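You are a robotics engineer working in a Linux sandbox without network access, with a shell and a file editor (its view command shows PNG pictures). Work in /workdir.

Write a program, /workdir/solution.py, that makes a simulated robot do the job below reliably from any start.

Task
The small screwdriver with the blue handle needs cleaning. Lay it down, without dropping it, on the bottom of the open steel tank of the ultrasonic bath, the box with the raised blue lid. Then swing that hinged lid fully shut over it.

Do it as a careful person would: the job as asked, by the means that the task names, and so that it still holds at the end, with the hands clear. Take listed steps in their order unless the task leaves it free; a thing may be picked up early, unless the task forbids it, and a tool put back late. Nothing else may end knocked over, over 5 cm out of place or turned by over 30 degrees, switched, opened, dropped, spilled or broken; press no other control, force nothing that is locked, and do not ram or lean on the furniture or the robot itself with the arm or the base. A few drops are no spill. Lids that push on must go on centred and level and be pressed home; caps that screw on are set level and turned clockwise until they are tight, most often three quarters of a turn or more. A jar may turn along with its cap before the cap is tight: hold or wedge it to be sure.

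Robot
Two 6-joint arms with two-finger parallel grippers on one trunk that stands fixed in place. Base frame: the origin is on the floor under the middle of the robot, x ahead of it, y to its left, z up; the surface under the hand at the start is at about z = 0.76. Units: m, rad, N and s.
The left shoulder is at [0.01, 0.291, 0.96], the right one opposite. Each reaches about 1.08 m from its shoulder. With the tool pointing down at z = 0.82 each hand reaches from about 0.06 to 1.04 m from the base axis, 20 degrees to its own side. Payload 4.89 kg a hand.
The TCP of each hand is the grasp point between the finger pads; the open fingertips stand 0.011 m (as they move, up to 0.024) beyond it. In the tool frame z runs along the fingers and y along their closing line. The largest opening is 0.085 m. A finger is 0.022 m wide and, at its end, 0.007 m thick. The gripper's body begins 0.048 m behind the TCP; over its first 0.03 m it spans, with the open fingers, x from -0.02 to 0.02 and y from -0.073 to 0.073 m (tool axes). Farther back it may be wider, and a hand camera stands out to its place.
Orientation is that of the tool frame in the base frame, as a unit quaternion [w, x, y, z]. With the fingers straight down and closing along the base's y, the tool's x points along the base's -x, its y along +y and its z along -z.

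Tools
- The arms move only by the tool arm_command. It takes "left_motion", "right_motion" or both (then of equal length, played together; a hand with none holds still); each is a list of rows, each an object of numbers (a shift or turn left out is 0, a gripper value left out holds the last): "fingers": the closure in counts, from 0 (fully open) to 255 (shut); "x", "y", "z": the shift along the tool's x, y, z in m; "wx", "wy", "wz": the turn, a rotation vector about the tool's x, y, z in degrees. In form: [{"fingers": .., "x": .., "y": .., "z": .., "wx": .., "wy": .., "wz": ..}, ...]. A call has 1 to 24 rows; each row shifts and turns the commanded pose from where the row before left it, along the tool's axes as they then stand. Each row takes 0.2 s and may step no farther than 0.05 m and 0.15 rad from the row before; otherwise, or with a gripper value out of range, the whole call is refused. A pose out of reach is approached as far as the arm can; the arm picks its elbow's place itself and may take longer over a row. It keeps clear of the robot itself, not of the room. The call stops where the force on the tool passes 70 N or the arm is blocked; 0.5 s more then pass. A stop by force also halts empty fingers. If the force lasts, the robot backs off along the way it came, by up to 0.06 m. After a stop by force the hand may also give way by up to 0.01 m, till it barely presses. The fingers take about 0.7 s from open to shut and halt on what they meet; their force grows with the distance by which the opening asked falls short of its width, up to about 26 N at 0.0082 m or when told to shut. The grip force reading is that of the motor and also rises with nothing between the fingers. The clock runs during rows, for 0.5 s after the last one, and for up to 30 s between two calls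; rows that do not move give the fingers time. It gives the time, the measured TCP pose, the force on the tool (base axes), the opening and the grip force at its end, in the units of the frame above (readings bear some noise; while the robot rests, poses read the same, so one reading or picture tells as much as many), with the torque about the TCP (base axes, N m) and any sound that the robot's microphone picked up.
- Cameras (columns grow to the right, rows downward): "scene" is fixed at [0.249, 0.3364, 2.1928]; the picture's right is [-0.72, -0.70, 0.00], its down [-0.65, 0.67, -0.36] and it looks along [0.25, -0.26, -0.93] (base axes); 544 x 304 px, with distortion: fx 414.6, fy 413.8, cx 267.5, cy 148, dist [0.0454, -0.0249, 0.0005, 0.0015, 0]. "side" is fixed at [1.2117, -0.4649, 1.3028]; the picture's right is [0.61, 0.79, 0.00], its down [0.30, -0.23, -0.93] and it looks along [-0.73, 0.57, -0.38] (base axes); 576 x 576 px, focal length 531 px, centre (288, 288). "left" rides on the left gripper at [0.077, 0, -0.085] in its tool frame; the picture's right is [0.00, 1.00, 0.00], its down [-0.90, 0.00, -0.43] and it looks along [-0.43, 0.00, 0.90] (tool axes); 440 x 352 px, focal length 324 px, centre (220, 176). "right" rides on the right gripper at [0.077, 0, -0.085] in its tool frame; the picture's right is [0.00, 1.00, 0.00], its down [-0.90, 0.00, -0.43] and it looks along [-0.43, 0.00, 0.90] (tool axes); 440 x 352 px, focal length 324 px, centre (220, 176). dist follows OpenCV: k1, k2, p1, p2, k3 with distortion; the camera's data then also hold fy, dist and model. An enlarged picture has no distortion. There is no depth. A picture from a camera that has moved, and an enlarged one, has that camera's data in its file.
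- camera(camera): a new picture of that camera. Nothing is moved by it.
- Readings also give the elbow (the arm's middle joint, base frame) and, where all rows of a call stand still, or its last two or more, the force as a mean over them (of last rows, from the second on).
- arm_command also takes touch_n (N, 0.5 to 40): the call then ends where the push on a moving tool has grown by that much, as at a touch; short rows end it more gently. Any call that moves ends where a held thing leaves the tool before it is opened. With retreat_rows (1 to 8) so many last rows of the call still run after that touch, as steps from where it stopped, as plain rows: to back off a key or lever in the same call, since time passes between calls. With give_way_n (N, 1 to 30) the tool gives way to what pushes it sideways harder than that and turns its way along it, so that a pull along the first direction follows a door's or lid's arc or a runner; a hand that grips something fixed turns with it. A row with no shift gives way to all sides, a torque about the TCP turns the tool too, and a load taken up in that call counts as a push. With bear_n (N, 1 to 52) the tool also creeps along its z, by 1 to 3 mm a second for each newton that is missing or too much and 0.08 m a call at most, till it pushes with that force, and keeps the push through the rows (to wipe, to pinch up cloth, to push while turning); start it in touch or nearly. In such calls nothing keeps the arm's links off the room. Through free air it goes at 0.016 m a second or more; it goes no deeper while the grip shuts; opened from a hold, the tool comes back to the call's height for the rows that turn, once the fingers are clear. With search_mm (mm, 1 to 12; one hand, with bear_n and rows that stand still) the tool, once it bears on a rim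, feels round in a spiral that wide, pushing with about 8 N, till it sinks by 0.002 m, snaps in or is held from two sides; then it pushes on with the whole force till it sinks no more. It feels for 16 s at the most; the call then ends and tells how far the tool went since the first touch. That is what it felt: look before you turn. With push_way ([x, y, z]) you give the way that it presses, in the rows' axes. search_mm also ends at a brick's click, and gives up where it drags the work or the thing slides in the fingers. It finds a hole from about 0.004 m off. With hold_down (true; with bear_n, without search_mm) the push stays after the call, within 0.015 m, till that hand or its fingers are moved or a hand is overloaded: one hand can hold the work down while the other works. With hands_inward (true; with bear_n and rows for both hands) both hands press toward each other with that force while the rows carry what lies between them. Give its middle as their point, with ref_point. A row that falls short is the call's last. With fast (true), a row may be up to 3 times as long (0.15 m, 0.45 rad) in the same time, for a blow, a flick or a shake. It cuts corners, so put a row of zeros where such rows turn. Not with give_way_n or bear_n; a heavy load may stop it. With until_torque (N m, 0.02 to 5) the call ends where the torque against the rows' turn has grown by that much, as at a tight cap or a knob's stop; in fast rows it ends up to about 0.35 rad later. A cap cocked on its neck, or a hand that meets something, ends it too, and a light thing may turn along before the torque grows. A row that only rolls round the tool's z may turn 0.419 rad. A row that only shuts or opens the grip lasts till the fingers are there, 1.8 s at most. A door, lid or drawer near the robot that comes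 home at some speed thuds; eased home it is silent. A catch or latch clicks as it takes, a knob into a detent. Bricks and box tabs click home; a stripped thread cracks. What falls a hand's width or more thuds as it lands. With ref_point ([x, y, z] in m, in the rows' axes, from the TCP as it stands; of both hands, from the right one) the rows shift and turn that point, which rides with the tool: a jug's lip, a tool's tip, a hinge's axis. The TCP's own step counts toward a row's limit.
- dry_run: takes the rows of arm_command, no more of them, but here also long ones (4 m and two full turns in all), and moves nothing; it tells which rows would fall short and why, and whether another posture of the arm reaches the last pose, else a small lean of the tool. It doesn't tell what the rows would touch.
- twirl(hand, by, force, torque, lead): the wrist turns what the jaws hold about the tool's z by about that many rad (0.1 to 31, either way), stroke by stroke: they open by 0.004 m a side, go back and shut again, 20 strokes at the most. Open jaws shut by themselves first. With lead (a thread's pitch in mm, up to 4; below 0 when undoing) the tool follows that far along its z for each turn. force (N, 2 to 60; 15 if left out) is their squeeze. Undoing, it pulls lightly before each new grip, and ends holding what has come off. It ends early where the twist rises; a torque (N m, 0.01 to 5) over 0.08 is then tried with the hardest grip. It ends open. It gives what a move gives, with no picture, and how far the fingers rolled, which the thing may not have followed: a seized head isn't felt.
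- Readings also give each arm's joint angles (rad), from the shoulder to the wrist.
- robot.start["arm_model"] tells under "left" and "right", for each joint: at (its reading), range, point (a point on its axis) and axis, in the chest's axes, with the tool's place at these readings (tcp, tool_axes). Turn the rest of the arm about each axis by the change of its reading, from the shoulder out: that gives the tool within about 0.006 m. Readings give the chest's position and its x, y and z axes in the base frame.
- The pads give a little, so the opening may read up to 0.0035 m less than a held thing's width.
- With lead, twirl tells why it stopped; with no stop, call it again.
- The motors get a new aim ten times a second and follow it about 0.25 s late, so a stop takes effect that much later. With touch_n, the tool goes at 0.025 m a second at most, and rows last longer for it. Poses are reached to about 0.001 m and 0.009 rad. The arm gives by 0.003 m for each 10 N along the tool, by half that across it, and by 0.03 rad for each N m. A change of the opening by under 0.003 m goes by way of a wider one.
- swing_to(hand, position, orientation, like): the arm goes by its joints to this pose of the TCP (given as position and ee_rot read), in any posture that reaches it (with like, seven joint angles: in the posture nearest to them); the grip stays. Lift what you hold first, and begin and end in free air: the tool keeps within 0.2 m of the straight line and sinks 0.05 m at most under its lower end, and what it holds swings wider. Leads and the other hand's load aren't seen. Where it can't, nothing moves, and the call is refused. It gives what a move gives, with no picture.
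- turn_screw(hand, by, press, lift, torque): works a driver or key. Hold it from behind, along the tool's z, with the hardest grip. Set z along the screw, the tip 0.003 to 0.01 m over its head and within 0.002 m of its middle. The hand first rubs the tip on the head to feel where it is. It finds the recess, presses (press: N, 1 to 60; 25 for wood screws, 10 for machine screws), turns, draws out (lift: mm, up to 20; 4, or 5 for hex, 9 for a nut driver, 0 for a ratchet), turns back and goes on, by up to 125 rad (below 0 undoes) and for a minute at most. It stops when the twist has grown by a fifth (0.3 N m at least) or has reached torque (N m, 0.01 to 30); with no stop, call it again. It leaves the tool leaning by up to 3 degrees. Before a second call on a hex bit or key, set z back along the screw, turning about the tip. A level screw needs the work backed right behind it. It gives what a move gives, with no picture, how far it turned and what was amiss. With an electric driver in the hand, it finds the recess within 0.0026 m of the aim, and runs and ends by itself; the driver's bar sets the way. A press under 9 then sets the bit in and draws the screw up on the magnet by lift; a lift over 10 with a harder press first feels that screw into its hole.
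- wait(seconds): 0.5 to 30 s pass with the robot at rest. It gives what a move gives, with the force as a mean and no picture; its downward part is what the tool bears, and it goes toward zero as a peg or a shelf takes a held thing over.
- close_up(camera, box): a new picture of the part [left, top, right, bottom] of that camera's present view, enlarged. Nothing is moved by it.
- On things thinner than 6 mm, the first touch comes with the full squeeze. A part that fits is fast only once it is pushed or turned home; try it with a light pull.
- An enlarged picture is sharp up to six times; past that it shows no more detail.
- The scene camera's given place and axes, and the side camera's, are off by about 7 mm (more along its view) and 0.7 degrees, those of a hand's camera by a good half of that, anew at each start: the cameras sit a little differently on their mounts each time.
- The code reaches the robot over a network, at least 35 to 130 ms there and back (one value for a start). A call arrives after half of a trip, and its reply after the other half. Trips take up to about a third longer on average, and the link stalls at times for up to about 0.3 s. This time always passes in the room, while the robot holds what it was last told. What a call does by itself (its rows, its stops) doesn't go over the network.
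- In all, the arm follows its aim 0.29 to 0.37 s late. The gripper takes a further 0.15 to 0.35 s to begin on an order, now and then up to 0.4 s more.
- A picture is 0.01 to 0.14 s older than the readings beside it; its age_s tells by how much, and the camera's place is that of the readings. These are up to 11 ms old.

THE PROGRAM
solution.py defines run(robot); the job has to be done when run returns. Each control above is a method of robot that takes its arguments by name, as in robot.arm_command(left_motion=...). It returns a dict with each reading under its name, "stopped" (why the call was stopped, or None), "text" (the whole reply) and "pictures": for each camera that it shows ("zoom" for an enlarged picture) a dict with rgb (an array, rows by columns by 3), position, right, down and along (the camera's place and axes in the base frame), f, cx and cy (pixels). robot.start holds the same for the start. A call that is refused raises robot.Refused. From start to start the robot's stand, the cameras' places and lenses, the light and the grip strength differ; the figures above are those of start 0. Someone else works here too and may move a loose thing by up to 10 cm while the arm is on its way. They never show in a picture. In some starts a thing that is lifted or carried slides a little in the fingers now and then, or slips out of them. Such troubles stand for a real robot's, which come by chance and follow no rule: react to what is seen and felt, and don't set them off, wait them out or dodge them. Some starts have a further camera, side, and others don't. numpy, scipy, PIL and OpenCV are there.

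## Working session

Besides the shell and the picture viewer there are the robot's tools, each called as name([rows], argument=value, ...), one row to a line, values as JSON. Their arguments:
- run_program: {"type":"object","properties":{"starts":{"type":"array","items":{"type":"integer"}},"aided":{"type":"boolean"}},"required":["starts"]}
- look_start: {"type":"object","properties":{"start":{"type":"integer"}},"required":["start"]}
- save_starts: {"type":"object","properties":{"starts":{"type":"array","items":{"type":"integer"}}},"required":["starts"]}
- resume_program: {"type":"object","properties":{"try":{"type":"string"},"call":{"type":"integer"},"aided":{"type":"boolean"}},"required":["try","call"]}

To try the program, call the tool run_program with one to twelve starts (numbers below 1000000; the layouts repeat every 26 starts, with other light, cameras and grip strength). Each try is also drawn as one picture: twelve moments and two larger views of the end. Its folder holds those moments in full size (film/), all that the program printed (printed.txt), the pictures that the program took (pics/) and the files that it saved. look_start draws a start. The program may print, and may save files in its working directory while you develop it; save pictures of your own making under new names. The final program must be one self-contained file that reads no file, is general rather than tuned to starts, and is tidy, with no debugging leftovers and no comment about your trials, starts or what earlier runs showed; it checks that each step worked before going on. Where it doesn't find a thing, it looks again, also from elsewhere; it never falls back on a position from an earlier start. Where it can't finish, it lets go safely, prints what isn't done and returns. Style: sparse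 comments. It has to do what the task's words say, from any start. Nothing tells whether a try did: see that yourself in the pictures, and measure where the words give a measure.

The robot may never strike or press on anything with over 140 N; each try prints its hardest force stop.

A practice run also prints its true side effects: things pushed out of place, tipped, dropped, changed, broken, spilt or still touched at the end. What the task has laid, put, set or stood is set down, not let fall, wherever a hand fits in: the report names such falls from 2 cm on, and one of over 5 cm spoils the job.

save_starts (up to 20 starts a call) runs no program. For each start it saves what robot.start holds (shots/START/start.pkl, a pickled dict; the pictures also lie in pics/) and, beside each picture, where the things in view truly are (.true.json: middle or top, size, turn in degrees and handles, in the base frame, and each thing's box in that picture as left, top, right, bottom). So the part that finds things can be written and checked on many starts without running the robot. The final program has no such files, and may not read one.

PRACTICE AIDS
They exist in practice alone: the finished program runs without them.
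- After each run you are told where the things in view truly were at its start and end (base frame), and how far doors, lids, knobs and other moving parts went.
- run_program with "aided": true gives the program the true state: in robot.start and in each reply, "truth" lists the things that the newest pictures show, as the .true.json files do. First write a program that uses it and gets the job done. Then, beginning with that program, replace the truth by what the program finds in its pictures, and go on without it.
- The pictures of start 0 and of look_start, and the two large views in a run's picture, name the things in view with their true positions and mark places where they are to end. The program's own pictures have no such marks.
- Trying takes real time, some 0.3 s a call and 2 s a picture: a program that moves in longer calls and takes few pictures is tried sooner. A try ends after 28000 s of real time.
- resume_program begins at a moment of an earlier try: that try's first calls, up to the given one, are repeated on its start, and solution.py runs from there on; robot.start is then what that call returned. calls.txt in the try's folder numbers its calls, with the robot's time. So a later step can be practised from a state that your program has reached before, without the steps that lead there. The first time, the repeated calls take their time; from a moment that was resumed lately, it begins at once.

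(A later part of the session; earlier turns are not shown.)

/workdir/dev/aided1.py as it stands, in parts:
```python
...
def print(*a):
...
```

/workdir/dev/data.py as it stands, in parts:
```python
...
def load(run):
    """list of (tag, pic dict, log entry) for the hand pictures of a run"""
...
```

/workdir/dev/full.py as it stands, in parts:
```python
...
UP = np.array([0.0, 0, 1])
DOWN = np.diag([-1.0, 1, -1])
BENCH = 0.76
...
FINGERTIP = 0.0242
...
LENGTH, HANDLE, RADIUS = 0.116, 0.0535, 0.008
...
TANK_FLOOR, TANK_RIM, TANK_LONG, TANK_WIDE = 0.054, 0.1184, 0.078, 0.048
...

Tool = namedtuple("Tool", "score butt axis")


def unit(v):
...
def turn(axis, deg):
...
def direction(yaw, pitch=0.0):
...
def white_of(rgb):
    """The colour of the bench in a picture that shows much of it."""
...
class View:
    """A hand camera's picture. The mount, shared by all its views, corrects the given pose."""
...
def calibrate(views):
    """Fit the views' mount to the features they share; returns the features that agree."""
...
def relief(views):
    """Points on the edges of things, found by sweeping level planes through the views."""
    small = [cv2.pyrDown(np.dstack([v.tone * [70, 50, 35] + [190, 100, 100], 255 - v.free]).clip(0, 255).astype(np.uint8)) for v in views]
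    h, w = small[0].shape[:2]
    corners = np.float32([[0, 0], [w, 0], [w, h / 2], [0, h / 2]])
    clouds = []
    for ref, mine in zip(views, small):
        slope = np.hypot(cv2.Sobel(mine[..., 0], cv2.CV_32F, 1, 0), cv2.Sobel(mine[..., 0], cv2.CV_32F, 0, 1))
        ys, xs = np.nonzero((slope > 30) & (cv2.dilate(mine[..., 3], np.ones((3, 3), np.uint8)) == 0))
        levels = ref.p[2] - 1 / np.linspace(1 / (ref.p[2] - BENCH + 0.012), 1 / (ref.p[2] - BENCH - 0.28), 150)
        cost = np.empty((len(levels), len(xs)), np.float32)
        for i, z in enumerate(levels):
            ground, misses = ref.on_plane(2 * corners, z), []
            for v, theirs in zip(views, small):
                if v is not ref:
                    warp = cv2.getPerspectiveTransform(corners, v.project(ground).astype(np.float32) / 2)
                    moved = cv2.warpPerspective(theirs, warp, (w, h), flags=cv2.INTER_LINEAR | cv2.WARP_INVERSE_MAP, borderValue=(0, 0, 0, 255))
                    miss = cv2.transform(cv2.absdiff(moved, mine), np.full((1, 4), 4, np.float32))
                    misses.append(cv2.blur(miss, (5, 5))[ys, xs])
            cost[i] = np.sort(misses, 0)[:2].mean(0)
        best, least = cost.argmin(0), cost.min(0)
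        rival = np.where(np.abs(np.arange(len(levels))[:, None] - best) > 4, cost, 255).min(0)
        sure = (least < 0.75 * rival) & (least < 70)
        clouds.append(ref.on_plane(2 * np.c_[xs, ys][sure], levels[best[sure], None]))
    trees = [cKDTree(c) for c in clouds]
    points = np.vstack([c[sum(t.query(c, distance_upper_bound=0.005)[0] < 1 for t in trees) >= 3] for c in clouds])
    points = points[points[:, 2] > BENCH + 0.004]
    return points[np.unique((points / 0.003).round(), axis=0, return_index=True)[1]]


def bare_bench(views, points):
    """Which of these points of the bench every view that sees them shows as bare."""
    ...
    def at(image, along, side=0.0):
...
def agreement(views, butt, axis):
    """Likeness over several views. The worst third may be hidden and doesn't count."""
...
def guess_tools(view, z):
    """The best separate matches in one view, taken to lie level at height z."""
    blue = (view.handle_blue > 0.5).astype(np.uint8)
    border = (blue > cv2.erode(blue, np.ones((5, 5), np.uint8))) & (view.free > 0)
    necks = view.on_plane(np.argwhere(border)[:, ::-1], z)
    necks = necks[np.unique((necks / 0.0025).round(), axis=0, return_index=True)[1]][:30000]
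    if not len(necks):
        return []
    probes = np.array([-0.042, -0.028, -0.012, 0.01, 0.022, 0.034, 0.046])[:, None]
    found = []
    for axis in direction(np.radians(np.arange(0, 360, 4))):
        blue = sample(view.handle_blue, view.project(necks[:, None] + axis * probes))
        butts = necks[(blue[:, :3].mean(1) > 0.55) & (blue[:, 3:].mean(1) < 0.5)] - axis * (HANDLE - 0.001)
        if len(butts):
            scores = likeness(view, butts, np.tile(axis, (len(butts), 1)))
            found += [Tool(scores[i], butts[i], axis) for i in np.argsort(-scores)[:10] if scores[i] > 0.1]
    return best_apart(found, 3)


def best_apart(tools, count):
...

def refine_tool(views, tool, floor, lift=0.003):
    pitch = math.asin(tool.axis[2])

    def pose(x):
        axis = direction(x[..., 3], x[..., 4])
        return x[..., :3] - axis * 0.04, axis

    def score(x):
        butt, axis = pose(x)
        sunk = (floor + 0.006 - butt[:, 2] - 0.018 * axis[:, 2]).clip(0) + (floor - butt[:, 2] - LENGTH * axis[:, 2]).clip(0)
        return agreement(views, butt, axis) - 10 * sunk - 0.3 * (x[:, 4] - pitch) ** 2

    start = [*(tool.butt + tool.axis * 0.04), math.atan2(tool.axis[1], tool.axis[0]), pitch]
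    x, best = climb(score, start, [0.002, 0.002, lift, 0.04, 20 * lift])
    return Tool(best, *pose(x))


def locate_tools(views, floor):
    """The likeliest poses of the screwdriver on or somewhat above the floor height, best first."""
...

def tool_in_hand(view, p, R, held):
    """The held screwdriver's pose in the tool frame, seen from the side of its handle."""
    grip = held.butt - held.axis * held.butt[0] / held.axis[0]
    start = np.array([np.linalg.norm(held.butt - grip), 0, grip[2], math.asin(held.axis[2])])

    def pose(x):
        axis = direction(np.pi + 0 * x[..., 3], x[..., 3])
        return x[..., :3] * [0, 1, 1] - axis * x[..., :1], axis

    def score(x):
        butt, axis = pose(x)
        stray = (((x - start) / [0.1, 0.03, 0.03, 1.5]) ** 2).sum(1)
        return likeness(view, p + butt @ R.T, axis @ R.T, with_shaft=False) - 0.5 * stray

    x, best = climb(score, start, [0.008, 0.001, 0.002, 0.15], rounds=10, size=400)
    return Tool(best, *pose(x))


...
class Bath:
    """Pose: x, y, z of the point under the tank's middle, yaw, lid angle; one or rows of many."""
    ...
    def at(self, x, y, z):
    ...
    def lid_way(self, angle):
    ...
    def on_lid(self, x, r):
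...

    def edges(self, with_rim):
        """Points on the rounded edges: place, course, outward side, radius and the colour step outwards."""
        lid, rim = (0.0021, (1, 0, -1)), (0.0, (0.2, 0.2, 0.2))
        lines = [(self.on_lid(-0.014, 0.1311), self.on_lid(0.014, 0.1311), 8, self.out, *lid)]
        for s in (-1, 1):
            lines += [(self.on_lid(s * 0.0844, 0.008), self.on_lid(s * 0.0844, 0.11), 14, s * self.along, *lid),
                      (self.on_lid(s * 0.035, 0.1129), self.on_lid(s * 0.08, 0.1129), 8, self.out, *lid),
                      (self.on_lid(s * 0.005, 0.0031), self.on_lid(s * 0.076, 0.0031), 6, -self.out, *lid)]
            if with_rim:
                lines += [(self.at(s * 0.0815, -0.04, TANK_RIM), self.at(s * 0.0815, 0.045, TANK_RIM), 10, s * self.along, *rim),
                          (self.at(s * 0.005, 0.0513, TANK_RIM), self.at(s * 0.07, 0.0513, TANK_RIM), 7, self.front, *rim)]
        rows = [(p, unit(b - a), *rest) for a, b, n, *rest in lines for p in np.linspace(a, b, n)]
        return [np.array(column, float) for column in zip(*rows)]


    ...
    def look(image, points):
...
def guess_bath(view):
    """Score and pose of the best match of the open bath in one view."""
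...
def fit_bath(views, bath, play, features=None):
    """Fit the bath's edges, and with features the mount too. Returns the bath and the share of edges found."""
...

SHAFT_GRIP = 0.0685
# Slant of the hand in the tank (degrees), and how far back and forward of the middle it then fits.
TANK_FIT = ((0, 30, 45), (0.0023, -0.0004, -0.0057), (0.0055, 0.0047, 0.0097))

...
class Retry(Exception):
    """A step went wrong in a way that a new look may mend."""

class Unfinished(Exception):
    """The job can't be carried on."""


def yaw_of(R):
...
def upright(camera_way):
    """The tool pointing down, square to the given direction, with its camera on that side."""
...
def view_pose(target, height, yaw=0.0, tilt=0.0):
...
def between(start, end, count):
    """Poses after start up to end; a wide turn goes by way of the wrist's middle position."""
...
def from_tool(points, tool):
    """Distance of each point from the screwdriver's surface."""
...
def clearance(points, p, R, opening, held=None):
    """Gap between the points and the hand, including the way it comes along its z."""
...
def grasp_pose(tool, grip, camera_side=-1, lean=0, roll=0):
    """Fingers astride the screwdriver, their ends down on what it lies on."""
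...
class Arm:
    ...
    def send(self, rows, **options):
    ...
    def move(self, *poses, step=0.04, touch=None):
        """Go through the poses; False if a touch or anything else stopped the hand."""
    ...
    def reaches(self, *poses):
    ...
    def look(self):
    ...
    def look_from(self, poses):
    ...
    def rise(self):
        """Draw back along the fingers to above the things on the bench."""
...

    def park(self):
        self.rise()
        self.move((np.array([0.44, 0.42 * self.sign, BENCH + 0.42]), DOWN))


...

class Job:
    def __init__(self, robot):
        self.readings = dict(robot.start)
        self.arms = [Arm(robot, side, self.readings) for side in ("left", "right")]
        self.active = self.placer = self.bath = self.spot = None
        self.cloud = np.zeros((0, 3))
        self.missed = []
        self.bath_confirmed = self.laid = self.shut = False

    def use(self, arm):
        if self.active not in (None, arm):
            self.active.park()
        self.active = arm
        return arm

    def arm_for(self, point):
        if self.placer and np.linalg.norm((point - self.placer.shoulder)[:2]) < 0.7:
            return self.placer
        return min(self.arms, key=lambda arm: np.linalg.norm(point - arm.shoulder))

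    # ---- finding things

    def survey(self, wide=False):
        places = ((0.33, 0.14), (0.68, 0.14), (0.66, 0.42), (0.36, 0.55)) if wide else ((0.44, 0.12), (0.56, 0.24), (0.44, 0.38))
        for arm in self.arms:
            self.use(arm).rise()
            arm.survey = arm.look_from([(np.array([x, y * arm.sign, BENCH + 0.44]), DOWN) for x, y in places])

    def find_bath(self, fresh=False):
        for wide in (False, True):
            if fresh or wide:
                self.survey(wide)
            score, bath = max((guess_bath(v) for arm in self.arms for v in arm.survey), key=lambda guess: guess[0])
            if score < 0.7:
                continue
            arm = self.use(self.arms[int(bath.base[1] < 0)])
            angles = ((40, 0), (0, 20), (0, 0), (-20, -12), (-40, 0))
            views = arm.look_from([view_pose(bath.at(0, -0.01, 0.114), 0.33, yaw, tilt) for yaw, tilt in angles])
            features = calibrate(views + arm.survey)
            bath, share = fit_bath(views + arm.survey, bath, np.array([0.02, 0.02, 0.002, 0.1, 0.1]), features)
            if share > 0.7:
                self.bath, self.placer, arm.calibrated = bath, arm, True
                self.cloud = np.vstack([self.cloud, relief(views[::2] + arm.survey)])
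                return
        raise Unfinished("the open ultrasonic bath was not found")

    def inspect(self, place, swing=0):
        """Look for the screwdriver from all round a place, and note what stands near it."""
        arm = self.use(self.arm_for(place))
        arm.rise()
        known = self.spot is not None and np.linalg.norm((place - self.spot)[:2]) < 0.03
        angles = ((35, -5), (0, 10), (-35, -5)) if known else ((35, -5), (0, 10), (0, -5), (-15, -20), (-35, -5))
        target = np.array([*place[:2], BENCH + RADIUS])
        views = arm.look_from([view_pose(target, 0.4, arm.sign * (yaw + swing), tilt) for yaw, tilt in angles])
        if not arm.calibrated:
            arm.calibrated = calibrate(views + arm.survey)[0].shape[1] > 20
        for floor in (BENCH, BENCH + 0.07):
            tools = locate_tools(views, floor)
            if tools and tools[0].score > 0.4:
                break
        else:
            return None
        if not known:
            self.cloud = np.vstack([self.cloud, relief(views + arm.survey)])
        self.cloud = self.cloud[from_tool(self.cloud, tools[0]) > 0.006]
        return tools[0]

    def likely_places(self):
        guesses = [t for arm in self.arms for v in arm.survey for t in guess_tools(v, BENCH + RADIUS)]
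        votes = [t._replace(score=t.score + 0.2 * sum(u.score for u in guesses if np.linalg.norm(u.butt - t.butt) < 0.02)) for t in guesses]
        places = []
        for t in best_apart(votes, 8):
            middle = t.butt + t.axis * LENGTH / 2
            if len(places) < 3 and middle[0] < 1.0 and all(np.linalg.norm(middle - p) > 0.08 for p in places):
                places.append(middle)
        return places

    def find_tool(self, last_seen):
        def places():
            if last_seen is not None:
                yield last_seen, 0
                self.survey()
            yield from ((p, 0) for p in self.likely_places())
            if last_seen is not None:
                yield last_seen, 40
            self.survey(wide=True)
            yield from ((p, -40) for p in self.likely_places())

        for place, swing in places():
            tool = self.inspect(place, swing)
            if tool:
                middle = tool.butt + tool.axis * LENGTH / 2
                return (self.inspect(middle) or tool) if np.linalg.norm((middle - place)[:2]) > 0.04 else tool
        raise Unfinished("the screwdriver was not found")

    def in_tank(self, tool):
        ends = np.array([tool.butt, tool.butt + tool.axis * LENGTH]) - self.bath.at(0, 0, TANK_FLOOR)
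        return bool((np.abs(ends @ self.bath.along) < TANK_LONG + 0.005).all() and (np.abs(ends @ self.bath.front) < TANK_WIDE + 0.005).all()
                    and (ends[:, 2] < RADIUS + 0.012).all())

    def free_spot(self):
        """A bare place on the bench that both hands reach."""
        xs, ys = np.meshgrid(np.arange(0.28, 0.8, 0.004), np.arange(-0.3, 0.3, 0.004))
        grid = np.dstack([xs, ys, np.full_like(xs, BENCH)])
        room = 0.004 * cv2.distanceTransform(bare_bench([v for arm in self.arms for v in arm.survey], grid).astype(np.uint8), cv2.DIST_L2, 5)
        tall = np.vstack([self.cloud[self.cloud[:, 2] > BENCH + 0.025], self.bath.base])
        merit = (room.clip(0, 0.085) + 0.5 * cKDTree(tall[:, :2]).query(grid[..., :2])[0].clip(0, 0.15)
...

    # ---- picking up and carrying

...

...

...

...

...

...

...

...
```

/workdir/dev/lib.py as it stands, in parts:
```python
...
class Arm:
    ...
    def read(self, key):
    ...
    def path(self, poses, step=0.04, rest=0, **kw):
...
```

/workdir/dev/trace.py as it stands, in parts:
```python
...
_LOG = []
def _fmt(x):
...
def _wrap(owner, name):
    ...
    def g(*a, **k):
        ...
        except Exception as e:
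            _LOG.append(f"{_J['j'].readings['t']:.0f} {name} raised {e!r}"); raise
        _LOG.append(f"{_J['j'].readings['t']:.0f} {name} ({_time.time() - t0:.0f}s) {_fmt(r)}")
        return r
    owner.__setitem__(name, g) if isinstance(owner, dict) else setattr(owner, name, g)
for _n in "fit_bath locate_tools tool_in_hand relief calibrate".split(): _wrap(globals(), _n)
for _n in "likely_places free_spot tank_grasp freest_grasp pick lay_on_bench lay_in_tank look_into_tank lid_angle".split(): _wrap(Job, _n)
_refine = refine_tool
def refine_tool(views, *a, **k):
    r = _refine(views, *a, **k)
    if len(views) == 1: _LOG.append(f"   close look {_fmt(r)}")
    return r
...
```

View /workdir/dev/a.png

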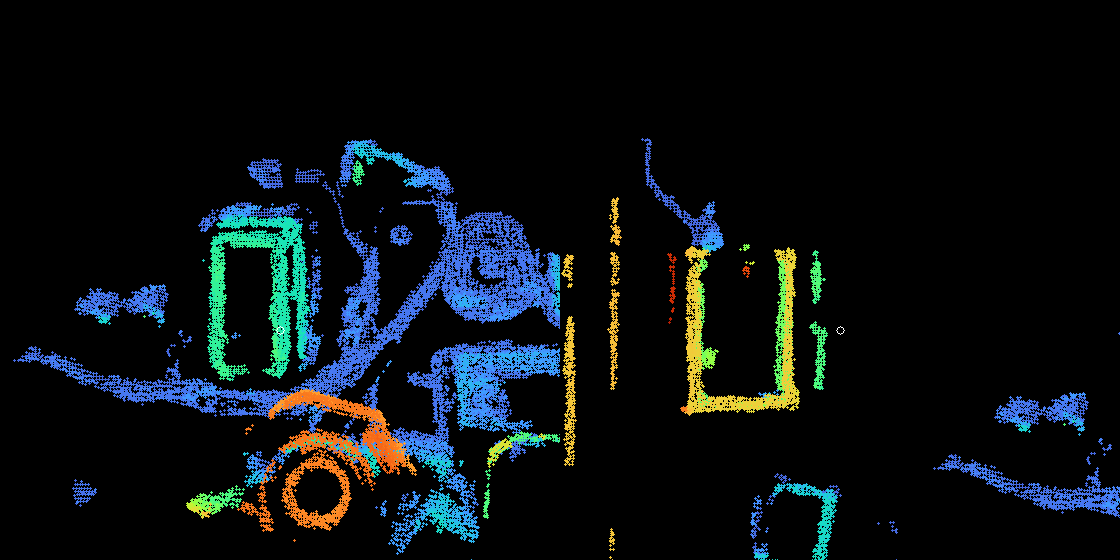

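```bash
cd /workdir; python - <<'E'
s=open('dev/p1.py').read()
def rep(s,a,b):
    assert s.count(a)==1,(s.count(a),a); return s.replace(a,b)
s=rep(s,'''Tool = namedtuple("Tool", "score butt axis")
''','''
class Tool(namedtuple("Tool", "score butt axis")):
    """A pose of the screwdriver and how well the pictures bear it out."""

    @property
    def middle(self):
        return self.butt + self.axis * LENGTH / 2
''')
s=rep(s,'''        slope = np.hypot(cv2.Sobel(mine[..., 0], cv2.CV_32F, 1, 0), cv2.Sobel(mine[..., 0], cv2.CV_32F, 0, 1))
''','''        slope = np.hypot(cv2.Sobel(mine, cv2.CV_32F, 1, 0), cv2.Sobel(mine, cv2.CV_32F, 0, 1))[..., :2].sum(-1)
''')
a=s.index("    found = []\n    for v in views:\n        for _, butt, axis in guess_tools"); b=s.index("def tool_in_hand")
s=s[:a]+'''    lift, pitch = np.array(list(product(np.linspace(-0.004, 0.08, 29), np.radians([-30, -15, 0, 15, 30])))).T
    found = []
    for v in views:
        for _, butt, axis in guess_tools(v, floor + RADIUS):
            neck, axes = butt + axis * HANDLE, direction(math.atan2(axis[1], axis[0]) + 0 * pitch, pitch)
            butts = neck + (neck - v.p) * lift[:, None] / (neck - v.p)[2] - axes * HANDLE
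            scores = agreement(views, butts, axes) - 0.1 * np.abs(pitch) - 10 * sunk(butts, axes, floor - 0.003)
            best = scores.argmax()
            found.append(Tool(scores[best], butts[best], axes[best]))
    return best_apart([refine_tool(views, t, floor) for t in best_apart(found, 3)], 3)


'''+s[b:]
s=rep(s,'''        sunk = (floor + 0.006 - butt[:, 2] - 0.018 * axis[:, 2]).clip(0) + (floor - butt[:, 2] - LENGTH * axis[:, 2]).clip(0)
        return agreement(views, butt, axis) - 10 * sunk - 0.3 * (x[:, 4] - pitch) ** 2
''','''        return agreement(views, butt, axis) - 10 * sunk(butt, axis, floor) - 0.3 * (x[:, 4] - pitch) ** 2
''')
s=rep(s,'''def refine_tool(''','''def sunk(butt, axis, floor):
    """How far handle and tip would stick through the floor."""
    return (floor + 0.006 - butt[:, 2] - 0.018 * axis[:, 2]).clip(0) + (floor - butt[:, 2] - LENGTH * axis[:, 2]).clip(0)


def refine_tool(''')
s=rep(s,'''    def edges(self, with_rim):''','''    def surface(self):
        """Points over the lid and along the tank's rim."""
        lid = [self.on_lid(x, r) for x, r in product(np.linspace(-0.086, 0.086, 23), np.linspace(0, 0.13, 17))]
        rim = [self.at(x, y, TANK_RIM) for x, y in product(np.linspace(-0.09, 0.09, 37), np.linspace(-0.06, 0.06, 25))
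               if abs(x) > TANK_LONG or abs(y) > TANK_WIDE]
        return np.array(lid + rim)

    def edges(self, with_rim):''')
open('dev/p1.py','w').write(s)

s=open('dev/p2.py').read()
s=rep(s,'''class Unfinished(Exception):''','''class BathMoved(Retry):
    """The bath has to be measured anew."""


class Unfinished(Exception):''')
a=s.index("class Job:")
s=s[:a]+'''class Job:
    def __init__(self, robot):
        readings = dict(robot.start)
        self.arms = [Arm(robot, side, readings) for side in ("left", "right")]
        self.active = self.placer = self.bath = self.spot = None
        self.cloud = np.zeros((0, 3))
        self.sightings, self.missed, self.poor_spots = [], [], []
        self.bath_rechecked = self.laid = self.shut = False

    def use(self, arm):
        if self.active not in (None, arm):
            self.active.park()
        self.active = arm
        return arm

    def arm_for(self, point):
        if np.linalg.norm((point - self.placer.shoulder)[:2]) < 0.7:
            return self.placer
        return min(self.arms, key=lambda arm: np.linalg.norm(point - arm.shoulder))

    # ---- finding things

    def survey(self, wide=False):
        places = ((0.33, 0.14), (0.68, 0.14), (0.66, 0.42), (0.36, 0.55)) if wide else ((0.44, 0.12), (0.56, 0.24), (0.44, 0.38))
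        for arm in self.arms:
            self.use(arm).rise()
            arm.survey = arm.look_from([(np.array([x, y * arm.sign, BENCH + 0.44]), DOWN) for x, y in places])

    def find_bath(self):
        for wide in (False, True):
            self.survey(wide)
            score, bath = max((guess_bath(v) for arm in self.arms for v in arm.survey), key=lambda guess: guess[0])
            if score < 0.7:
                continue
            arm = self.use(min(self.arms, key=lambda arm: np.linalg.norm(bath.base - arm.shoulder)))
            angles = ((40, 0), (0, 20), (0, 0), (-20, -12), (-40, 0))
            views = arm.look_from([view_pose(bath.at(0, -0.01, TANK_RIM), 0.33, yaw, tilt) for yaw, tilt in angles])
            features = calibrate(views + arm.survey)
            bath, share = fit_bath(views + arm.survey, bath, np.array([0.02, 0.02, 0.002, 0.1, 0.1]), features)
            if share > 0.7:
                self.bath, self.placer, arm.calibrated = bath, arm, True
                self.cloud = np.vstack([self.cloud, bath.surface(), relief(views[::2] + arm.survey)])
                return
        raise Unfinished("the open ultrasonic bath was not found")

    def at_spot(self, point):
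        return self.spot is not None and np.linalg.norm((point - self.spot)[:2]) < 0.03

    def inspect(self, place, swing=0):
        """Look for the screwdriver from all round a place, and note what stands near it."""
        arm = self.use(self.arm_for(place))
        arm.rise()
        known = self.at_spot(place)
        angles = ((35, -5), (0, 10), (-35, -5)) if known else ((35, -5), (0, 10), (0, -5), (-15, -20), (-35, -5))
        target = np.array([*place[:2], BENCH + RADIUS])
        views = arm.look_from([view_pose(target, 0.4, arm.sign * (yaw + swing), tilt) for yaw, tilt in angles])
        if not arm.calibrated:
            arm.calibrated = calibrate(views + arm.survey)[0].shape[1] > 20
        for floor in (BENCH, BENCH + 0.07):
            tools = locate_tools(views, floor)
            if tools and tools[0].score > 0.4:
                break
        else:
            return None
        if not known:
            self.cloud = np.vstack([self.cloud, relief(views + arm.survey)])
        self.sightings.append(tools[0])
        self.cloud = self.cloud[np.min([from_tool(self.cloud, t) for t in self.sightings], 0) > 0.006]
        return tools[0]

    def likely_places(self):
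        guesses = [t for arm in self.arms for v in arm.survey for t in guess_tools(v, BENCH + RADIUS)]
        votes = [t._replace(score=t.score + 0.2 * sum(u.score for u in guesses if np.linalg.norm(u.butt - t.butt) < 0.02)) for t in guesses]
        places = []
        for t in best_apart(votes, 8):
            if len(places) < 3 and t.middle[0] < 1.0 and all(np.linalg.norm(t.middle - p) > 0.08 for p in places):
                places.append(t.middle)
        return places

    def places_to_search(self, last_seen):
        if last_seen is not None:
            yield last_seen, 0
            self.survey()
        yield from ((place, 0) for place in self.likely_places())
        if last_seen is not None:
            yield last_seen, 40
        self.survey(wide=True)
        yield from ((place, -40) for place in self.likely_places())

    def find_tool(self, last_seen):
        for place, swing in self.places_to_search(last_seen):
            tool = self.inspect(place, swing)
            if tool and np.linalg.norm((tool.middle - place)[:2]) > 0.04:
                return self.inspect(tool.middle) or tool
            if tool:
                return tool
        raise Unfinished("the screwdriver was not found")

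    def in_tank(self, tool):
        ends = np.array([tool.butt, tool.butt + tool.axis * LENGTH]) - self.bath.at(0, 0, TANK_FLOOR)
        ends = np.abs(ends @ np.column_stack([self.bath.along, self.bath.front, UP]))
        return bool((ends < [TANK_LONG + 0.005, TANK_WIDE + 0.005, RADIUS + 0.012]).all())

    def free_spot(self):
        """A bare place on the bench that both hands reach."""
        xs, ys = np.meshgrid(np.arange(0.28, 0.8, 0.004), np.arange(-0.3, 0.3, 0.004))
        grid = np.dstack([xs, ys, np.full_like(xs, BENCH)])
        bare = bare_bench([v for arm in self.arms for v in arm.survey], grid)
        room = 0.004 * cv2.distanceTransform(bare.astype(np.uint8), cv2.DIST_L2, 5)
        from_tall = cKDTree(self.cloud[self.cloud[:, 2] > BENCH + 0.025, :2]).query(grid[..., :2])[0]
        merit = (room.clip(0, 0.085) + 0.5 * from_tall.clip(0, 0.15) - 0.1 * np.hypot(xs - 0.5, ys)
                 + np.linalg.norm(grid - self.bath.base, axis=2).clip(0, 0.25))
        for spot in self.poor_spots:
            merit -= (0.05 - np.linalg.norm(grid - spot, axis=2)).clip(0)
        merit[(xs < 0.4) | (np.abs(ys) > 0.2) | (np.linalg.norm((grid - self.placer.shoulder)[..., :2], axis=2) > 0.68)] = -1
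        return grid.reshape(-1, 3)[merit.argmax()]

    # ---- picking up and carrying

    def obstacles(self, tool):
        """Points that stand higher than the screwdriver's axis, and flat litter such as leads."""
        near = self.cloud[np.linalg.norm(self.cloud - tool.middle, axis=1) < 0.35]
        height = near[:, 2] - min(tool.butt[2], tool.middle[2])
        return near[height > 0], near[(height <= 0) & (height > 0.002 - RADIUS)]

    def standoff(self, grasp):
        near = self.cloud[np.linalg.norm((self.cloud - grasp.p)[:, :2], axis=1) < 0.25]
        height = max(near[:, 2].max(initial=0) + 0.06, grasp.p[2] + 0.17)
        return grasp.p + grasp.R[:, 2] * (height - grasp.p[2]) / grasp.R[2, 2], grasp.R

    def usable(self, arm, grasp):
        untried = all(np.linalg.norm(grasp.p - g.p) > 0.008 or np.trace(grasp.R.T @ g.R) < 2.96 for g in self.missed)
        return untried and abs(yaw_of(grasp.R)) < 140 and arm.reaches(self.standoff(grasp), grasp[:2])

    def tank_grasp(self, arm, tool):
        """The upright grasp of the shaft, the only one slim enough for the tank; None if it can't be had."""
        grasp = grasp_pose(tool, SHAFT_GRIP)
        free = abs(tool.axis[2]) < 0.12 and clearance(self.obstacles(tool)[0], *grasp[:3]) > 0.005
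        return grasp if arm is self.placer and free and self.usable(arm, grasp) else None

    def freest_grasp(self, arm, tool):
        high, low = self.obstacles(tool)
        options = []
        for grip, side, lean, roll in product((0.026, 0.036, 0.07), (1, -1), (0, 15, 27, 35, 42, -15, -30), (0, -12, 12)):
            grasp = grasp_pose(tool, grip, side, lean, roll)
            gap = clearance(high, *grasp[:3])
            q = np.abs((low - grasp.p) @ grasp.R)
            litter = min(((q[:, 0] < 0.013) & (q[:, 1] < grasp.opening / 2 + 0.008)).sum(), 20)
            cost = (abs(lean) + 3 * abs(roll) + 50 * (grip > HANDLE) + max(abs(yaw_of(grasp.R)) - 90, 0) + litter) / 100
            if gap > -0.004:
                options.append((cost - 100 * min(gap, 0.01) - 200 * min(gap, 0.003), grasp))
        for _, grasp in sorted(options, key=lambda option: option[0])[:25]:
            if self.usable(arm, grasp):
                return grasp
        raise Unfinished("the hand finds no room round the screwdriver")

    def approach(self, arm, tool, grasp):
        """Come close while checking that the screwdriver still lies there; returns it and the grasp, trued up."""
        arm.move(self.standoff(grasp))
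        arm.grip(grasp.opening)
        for back in (0.11, 0.04):
            if not arm.move((grasp.p - grasp.R[:, 2] * back, grasp.R), touch=4):
                self.missed.append(grasp)
                raise Retry("the hand touched something on its way to the screwdriver")
            seen = refine_tool([arm.look()], tool, BENCH - 0.01, lift=1e-6)
            shift = (seen.butt - tool.butt + (seen.axis - tool.axis) * grasp.grip) * [1, 1, 0]
            if seen.score < 0.3 or np.linalg.norm(shift) > 0.008:
                raise Retry("the screwdriver is not where it was seen")
        # Only a look from straight above tells the place along the shaft.
        return (seen, grasp._replace(p=grasp.p + shift)) if grasp.R[2, 2] < -0.99 else (tool, grasp)

    def pick(self, arm, tool, grasp):
        tool, grasp = self.approach(arm, tool, grasp)
        self.missed.append(grasp)
        R, way = grasp.R, grasp.R[:, 2]
        if arm.move((grasp.p - way * 0.012, R), step=0.005, touch=3):
            arm.move((grasp.p + way * 0.004, R), step=0.002, touch=2.5)
        if (grasp.p - arm.p) @ way > 0.006:
            raise Retry("the fingers came down on something before they were round the screwdriver")
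        arm.move((arm.p + 0.001 * UP, R))
        arm.grip(0)
        if grasp.grip > HANDLE and arm.opening > 0.008:
            arm.grip(grasp.opening)
            arm.shift(unit(tool.axis * [1, 1, 0]) * 0.004, step=0.002, touch=3)
            arm.grip(0)
        thinnest, thickest = (0.002, 0.008) if grasp.grip > HANDLE else (0.009, 0.021)
        closed = arm.opening
        if not thinnest < closed < thickest:
            arm.grip(0.028)
            raise Retry(f"the fingers closed to {closed * 1000:.0f} mm, which doesn't fit the screwdriver")
        arm.held = Tool(1.0, arm.R.T @ (tool.butt - arm.p) * [1, 0, 1], unit(arm.R.T @ tool.axis * [1, 0, 1]))
        self.carry(arm, (arm.p + 0.012 * UP, R), step=0.004, touch=5)
        self.missed.clear()

    def carry(self, arm, *poses, **options):
        arrived = arm.move(*poses, **options)
        if not arrived:
            arm.send([{}])
        if arm.opening < 0.002:
            arm.held = None
            raise Retry("the screwdriver slipped out of the fingers")
        return arrived

    def carry_across(self, arm, goal, R):
        """Draw back until a level way is free, then carry to the goal or above it."""
        columns = np.vstack([self.cloud[self.cloud[:, 2] > BENCH + drop] - drop * UP for drop in np.arange(0, 0.3, 0.02)])
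        columns = columns[np.unique((columns / 0.008).round(), axis=0, return_index=True)[1]]
        for back in np.arange(0, 0.3, 0.02):
            start = arm.p - arm.R[:, 2] * back
            end = np.array([*goal[:2], start[2]])
            way = [(start, arm.R)] + between((start, arm.R), (end, R), 20)
            if start[2] > goal[2] - 0.002 and all(clearance(columns, *pose, arm.opening, arm.held) > 0.015 for pose in way):
                break
        self.carry(arm, (start, arm.R), step=0.01, touch=6)
        for _ in range(3):
            if self.carry(arm, (np.array([*goal[:2], max(arm.p[2], goal[2])]), R), touch=4):
                return
            clear = arm.p - 0.01 * unit(end - start)
            self.carry(arm, (clear, arm.R), (clear + 0.05 * UP, arm.R), touch=8)
        raise Unfinished("the way across the bench is blocked")

    def lay_on_bench(self, arm):
        """Lay the screwdriver at a free place, turned so that the hand at the bath can take it."""
        self.spot = self.free_spot()
        axis = arm.R @ arm.held.axis
        level = turn(np.cross(UP, axis), math.degrees(math.asin(axis[2]))) @ arm.R
        options = []
        for swing in range(-180, 180, 10):
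            R = turn(UP, swing) @ level
            p = self.spot + RADIUS * UP - R @ arm.held.middle
            gap = clearance(self.cloud[self.cloud[:, 2] > BENCH + 0.012], p, R, 0.03, arm.held)
            wrists = max(abs(yaw_of(R)), abs(yaw_of(upright(-R @ arm.held.axis))))
            options.append((wrists + 0.2 * abs(swing) - 5000 * min(gap, 0.02), p, R))
        _, p, R = min(options, key=lambda option: option[0])
        self.carry_across(arm, p + 0.08 * UP, R)
        self.carry(arm, (p + 0.02 * UP, R), touch=2.5)
        # If one end touches early, a firmer push lets the other come down too.
        for touch in (2, 6):
            if arm.p[2] > p[2] + 0.005:
                self.carry(arm, (p - 0.008 * UP, R), step=0.002, touch=touch)
        arm.let_go()

    # ---- the bath

    def tank_pose(self, held, bias=(0, 0.0)):
        """Where the hand is when the screwdriver lies slantwise on the tank's floor, handle to the front."""
        bath, reach, slants = self.bath, held.butt[0], np.arange(20, 45)
        back = np.interp(slants, *TANK_FIT[:2])
        forward = np.minimum(np.interp(slants, *TANK_FIT[::2]), TANK_WIDE - 0.005 - reach * np.sin(np.radians(slants)))
        best = (forward - back).argmax()
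        slant, offset = math.radians(slants[best] + bias[0]), (forward + back)[best] / 2 + bias[1]
        R = min((upright(end * math.cos(slant) * bath.along + math.sin(slant) * bath.front) for end in (-1, 1)), key=lambda R: abs(yaw_of(R)))
        depth = held.butt[2] + held.axis[2] * reach + RADIUS
        return bath.at((LENGTH / 2 - reach) * R[:, 0] @ bath.along, offset, TANK_FLOOR + depth), R

    def check_hold(self, arm):
        view = arm.look()
        held = tool_in_hand(view, arm.p, arm.R, arm.held)
        if held.score > 0.4:
            arm.held = held
        if held.score <= 0.4 or abs(held.axis[2]) > 0.15 or not 0.06 < held.butt[0] < 0.085:
            raise Retry("the screwdriver doesn't sit in the fingers as it should")
        return view

    def lay_in_tank(self, arm):
        self.check_hold(arm)
        p, R = self.tank_pose(arm.held)
        hover = (TANK_RIM - TANK_FLOOR + 0.024) * UP
        # Come in over the end of the front panel that has no button.
        gate = p + hover + 0.14 * self.bath.front + 0.06 * self.bath.along
        self.carry_across(arm, gate, R)
        self.check_hold(arm)
        try:
            self.lower_into_tank(arm, hover)
        except Retry:
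            if arm.held:
                self.carry(arm, (np.array([*arm.p[:2], gate[2]]), arm.R), step=0.005, touch=6)
                self.carry(arm, (gate, R), touch=6)
            raise
        arm.grip(0.01)
        arm.held = None
        arm.shift(hover, step=0.005, touch=4)
        arm.shift(0.012 * self.bath.front + 0.06 * UP, step=0.02)
        arm.rise()

    def lower_into_tank(self, arm, hover):
        bias = np.zeros(2)
        for sideways in (-0.0015, 0.003, -0.003, 0):
            p, R = self.tank_pose(arm.held, bias)
            if not self.carry(arm, (np.array([*arm.p[:2], p[2] + hover[2]]), arm.R), (p + hover, R), touch=4):
                raise BathMoved("the hand touched something over the bath")
            bath, share = fit_bath([self.check_hold(arm)], self.bath, np.array([0.003, 0.003, 1e-5, 0.02, 0.02]))
            if share > 0.6:
                self.bath = bath
            elif not self.bath_rechecked:
                raise BathMoved("the tank's rim is not where it was seen")
            p, R = self.tank_pose(arm.held, bias)
            self.carry(arm, (p + hover - 0.01 * UP, R), step=0.004, touch=3)
            if self.carry(arm, (p + 0.03 * UP, R), step=0.003, touch=2.5):
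                self.carry(arm, (p - 0.008 * UP, R), step=0.002, touch=2.5)
            above = arm.p[2] - p[2]
            if above < 0.004 + abs(arm.held.axis[2]) * arm.held.butt[0]:
                return
            # High up it is the handle that meets the rim, low down the knuckles.
            bias += (-2, -0.001) if above > 0.025 else (2, sideways)
        raise Retry("the screwdriver did not reach the bottom of the tank")

    def seen_in_tank(self):
        arm = self.use(self.placer)
        views = arm.look_from([view_pose(self.bath.at(0, 0, TANK_FLOOR), 0.35, yaw, tilt) for yaw, tilt in ((25, 10), (0, 22), (-25, 10))])
        bath, share = fit_bath(views, self.bath, np.array([0.008, 0.008, 1e-5, 0.05, 0.05]))
        if share > 0.7:
            self.bath = bath
        else:
            self.find_bath()
        tools = locate_tools(views, self.bath.base[2] + TANK_FLOOR)
        return bool(tools) and tools[0].score > 0.3 and self.in_tank(tools[0])

    def advance(self, arm, tool):
        """Take the screwdriver to the tank or, failing a grasp for that, to a free place. Returns where."""
        grasp = self.tank_grasp(arm, tool)
        if grasp:
            self.pick(arm, tool, grasp)
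            self.lay_in_tank(arm)
            return self.bath.base
        if self.at_spot(tool.middle):
            self.poor_spots.append(self.spot)
        self.pick(arm, tool, self.freest_grasp(arm, tool))
        self.lay_on_bench(arm)
        return self.spot

    def recover(self, arm, trouble):
        """Free the hand after a mishap. Returns where to look for the screwdriver."""
        print(f"Trying again: {trouble}.")
        place = arm.p + arm.R[:, 2] * 0.02
        if arm.held:
            try:
                self.lay_on_bench(arm)
                place = self.spot
            except Retry as further:
                place = self.recover(arm, further)
        else:
            arm.back_off()
        if isinstance(trouble, BathMoved):
            self.find_bath()
            self.bath_rechecked = True
        return place

    def place_screwdriver(self):
        place = None
        for _ in range(12):
            tool = self.find_tool(place)
            place = self.bath.base
            if not self.in_tank(tool):
                arm = self.use(self.arm_for(tool.middle))
                try:
                    place = self.advance(arm, tool)
                except Retry as trouble:
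                    place = self.recover(arm, trouble)
                    continue
            if place is not self.spot and self.seen_in_tank():
                return
        raise Unfinished("too many tries went wrong")

    def fork_pose(self, angle, back=0.0):
        """The parted fingertips astride the lid's tab, the front one touching it at this lid angle."""
        bath = self.bath
        square = min((upright(end * bath.along) for end in (-1, 1)), key=lambda R: abs(yaw_of(R)))
        swing = turn(bath.along, np.interp(angle, [10, 96], [30, 96]) - 90)
        R = swing @ square
        tab = bath.hinge + 0.134 * bath.lid_way(np.radians(angle))
        return tab - swing @ bath.front * FORK_GAP / 2 + R[:, 2] * (0.01 - FINGERTIP - back), R

    def measure_lid(self):
        views = self.placer.look_from([view_pose(self.bath.at(0, 0, TANK_RIM), 0.33, yaw, 8) for yaw in (30, -30)])
        fits = []
        for angle in (0, *range(100, 0, -5)):
            start = Bath([*self.bath.pose[:4], math.radians(angle)])
            fits.append(fit_bath(views, start, np.array([0.008, 0.008, 1e-5, 0.05, 0.05])))
            if fits[-1][1] > 0.85:
                break
        bath, share = max(fits, key=lambda fit: fit[1])
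        if share < 0.6:
            raise Unfinished("the lid can't be made out in the pictures")
        self.bath = bath
        return math.degrees(bath.lid_angle)

    def swing_lid(self, arm):
        """The back finger pushes the lid until it tips over; the front one then lets it down ever more slowly."""
        start = math.degrees(self.bath.lid_angle) - 5
        arm.move(self.fork_pose(start, back=0.1))
        arm.grip(FORK_GAP)
        arm.move(self.fork_pose(start, back=0.03))
        if arm.move(self.fork_pose(start), step=0.005, touch=4):
            for high, low, count in ((start, 7, 36), (7, 2, 10), (2, -1.2, 23)):
                if not arm.move(*map(self.fork_pose, np.linspace(high, low, count + 1)[1:]), touch=6):
                    break
        arm.shift(-0.06 * arm.R[:, 2], step=0.01)
        arm.shift(max(BENCH + 0.33 - arm.p[2], 0) * UP, step=0.03)

    def shut_lid(self):
        arm = self.use(self.placer)
        for _ in range(3):
            self.swing_lid(arm)
            angle = self.measure_lid()
            if angle < 1.5:
                return
            if angle < 20:
                break
        raise Unfinished(f"the lid stays open by {angle:.0f} degrees")

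    def work(self):
        self.find_bath()
        self.place_screwdriver()
        self.laid = True
        self.shut_lid()
        self.shut = True

    def withdraw(self):
        arm = self.active
        if arm.held:
            arm.move((np.array([*arm.p[:2], BENCH + 0.015]), arm.R), step=0.003, touch=2.5)
            arm.let_go()
        arm.park()


def run(robot):
    job = Job(robot)
    for step in (job.work, job.withdraw):
        try:
            step()
        except (Unfinished, robot.Refused) as trouble:
            print(f"Stopped: {trouble}.")
    if job.shut:
        print("Done: the screwdriver lies in the tank and the lid is shut.")
    elif job.laid:
        print("Not done: the screwdriver lies in the tank, but the lid is not shut.")
    else:
        print("Not done: the screwdriver is not in the tank and the lid is not shut.")
'''
s=rep(s,'''SHAFT_GRIP = 0.0685
''','''SHAFT_GRIP = 0.0685
FORK_GAP = 0.026
''')
s=rep(s,'''    def park(self):''','''    def back_off(self):
        self.shift(-0.03 * self.R[:, 2], step=0.006)
        self.rise()

    def let_go(self):
        self.grip(0.03)
        self.held = None
        self.back_off()

    def park(self):''')
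open('dev/p2.py','w').write(s)
s=open('dev/trace.py').read()
s=s.replace("look_into_tank lid_angle","seen_in_tank measure_lid").replace("_J['j'].readings","_J['j'].arms[0].readings").replace('''    return r
Arm.send = _s''','''    return r
Arm.send = _s
_reach = Arm.reaches
def _r(self, *p):
    r = _reach(self, *p)
    if not r: _LOG.append(f"   out of reach {_fmt(p[-1][0])} yaw {yaw_of(p[-1][1]):.0f}")
    return r
Arm.reaches = _r''')
open('dev/trace.py','w').write(s)
E
cat dev/p1.py dev/p2.py > dev/full.py; cat > dev/t_c.py <<'E'
import sys,time; sys.path.insert(0,'dev')
from data import *; from full import *
np.set_printoptions(precision=1,suppress=True,linewidth=200)
for run in [f'runs/008_start{s}' for s in range(3)]:
    D=load(run); W=white_of([p for tag,p,e in D if tag=='surveyL'][0]['rgb']); m=np.zeros(6)
    for k in range(4):
        I=[i for i,x in enumerate(D) if x[0]==f'near{k}']; V=[View(D[i][1],m,W,.085) for i in I]
        if k==0: calibrate(V)
        T=locate_tools(V,BENCH); t=T[0]; e=D[I[0]][2]; out=f"{run[-1]} {k} {[round(x.score,2) for x in T]} {(t.middle-e['sd']['centre'])*1000} pitch {math.degrees(t.axis[2]):.0f}"
        for tag in ('pre','pre2'):
            _,p,e=[x for x in D[I[-1]:] if x[0]==tag][0]
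            s=refine_tool([View(p,m,W,e['L'][2])],t,.75,lift=1e-6); out+=f" | {tag} {s.score:.2f} {(s.butt-t.butt+(s.axis-t.axis)*.036)*1000}"
        print(out)
E
python dev/t_c.py; cat dev/p1.py dev/p2.py dev/trace.py > solution.py
```

```text
0 0 [0.69, 0.29, 0.26] [1.6 0.  0. ] pitch -3 | pre 0.69 [-1.5  2.   0. ] | pre2 0.66 [-1.5  1.2  0. ]
0 1 [0.54, 0.28, 0.26] [0.  0.2 1.8] pitch 3 | pre 0.54 [-2.4  0.5  0. ] | pre2 0.53 [-2.8  0.1  0. ]
0 2 [0.57, 0.23, 0.23] [0.1 0.8 1.9] pitch -3 | pre 0.57 [-2.2  0.5  0. ] | pre2 0.51 [-3.2  0.9 -0. ]
0 3 [0.67, 0.31, 0.23] [ 2.5 -0.1 -0.1] pitch -2 | pre 0.72 [-1.6  1.3  0. ] | pre2 0.68 [ 1.9 -1.5  0. ]
1 0 [0.67, 0.29, 0.25] [ 1.6 -0.7 -1.4] pitch -1 | pre 0.64 [-0.1  0.6  0. ] | pre2 0.63 [0.1 0.5 0. ]
1 1 [0.55, 0.24, 0.23] [ 0.7  0.6 -0.5] pitch -1 | pre 0.59 [-0.3 -1.3 -0. ] | pre2 0.54 [ 3.7 -0.8  0. ]
1 2 [0.56, 0.23, 0.2] [ 1.2 -0.1  0.7] pitch -0 | pre 0.68 [-0.3 -0.3  0. ] | pre2 0.46 [-0.   0.4  0. ]
1 3 [0.64, 0.29, 0.24] [ 0.4 -0.7  1.5] pitch -1 | pre 0.70 [-2.1  1.   0. ] | pre2 0.66 [0.6 0.4 0. ]
2 0 [0.64, 0.28, 0.26] [ 1.1  0.  -0.6] pitch 1 | pre 0.64 [ 3.5 -2.   0. ] | pre2 0.57 [ 2.8 -1.4 -0. ]
2 1 [0.49, 0.3, 0.27] [ 0.6 -0.4  0.6] pitch -2 | pre 0.65 [ 1.2  0.1 -0. ] | pre2 0.61 [ 3.6  0.  -0. ]
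2 2 [0.63, 0.38, 0.32] [ 1.5 -0.2 -0.3] pitch -0 | pre 0.65 [ 1.5 -0.7 -0. ] | pre2 0.64 [ 5.  -2.7  0. ]
2 3 [0.7, 0.21] [ 2.2 -0.4  0. ] pitch -1 | pre 0.59 [ 2.8 -0.8 -0. ] | pre2 0.65 [ 4.7 -0.9  0. ]
```

```bash
cd /workdir && ls && wc -l dev/p1.py dev/p2.py dev/trace.py solution.py
```

```text
dev
pics
runs
shots
solution.py
start0
   480 dev/p1.py
   609 dev/p2.py
    58 dev/trace.py
  1147 solution.py
  2294 total
```

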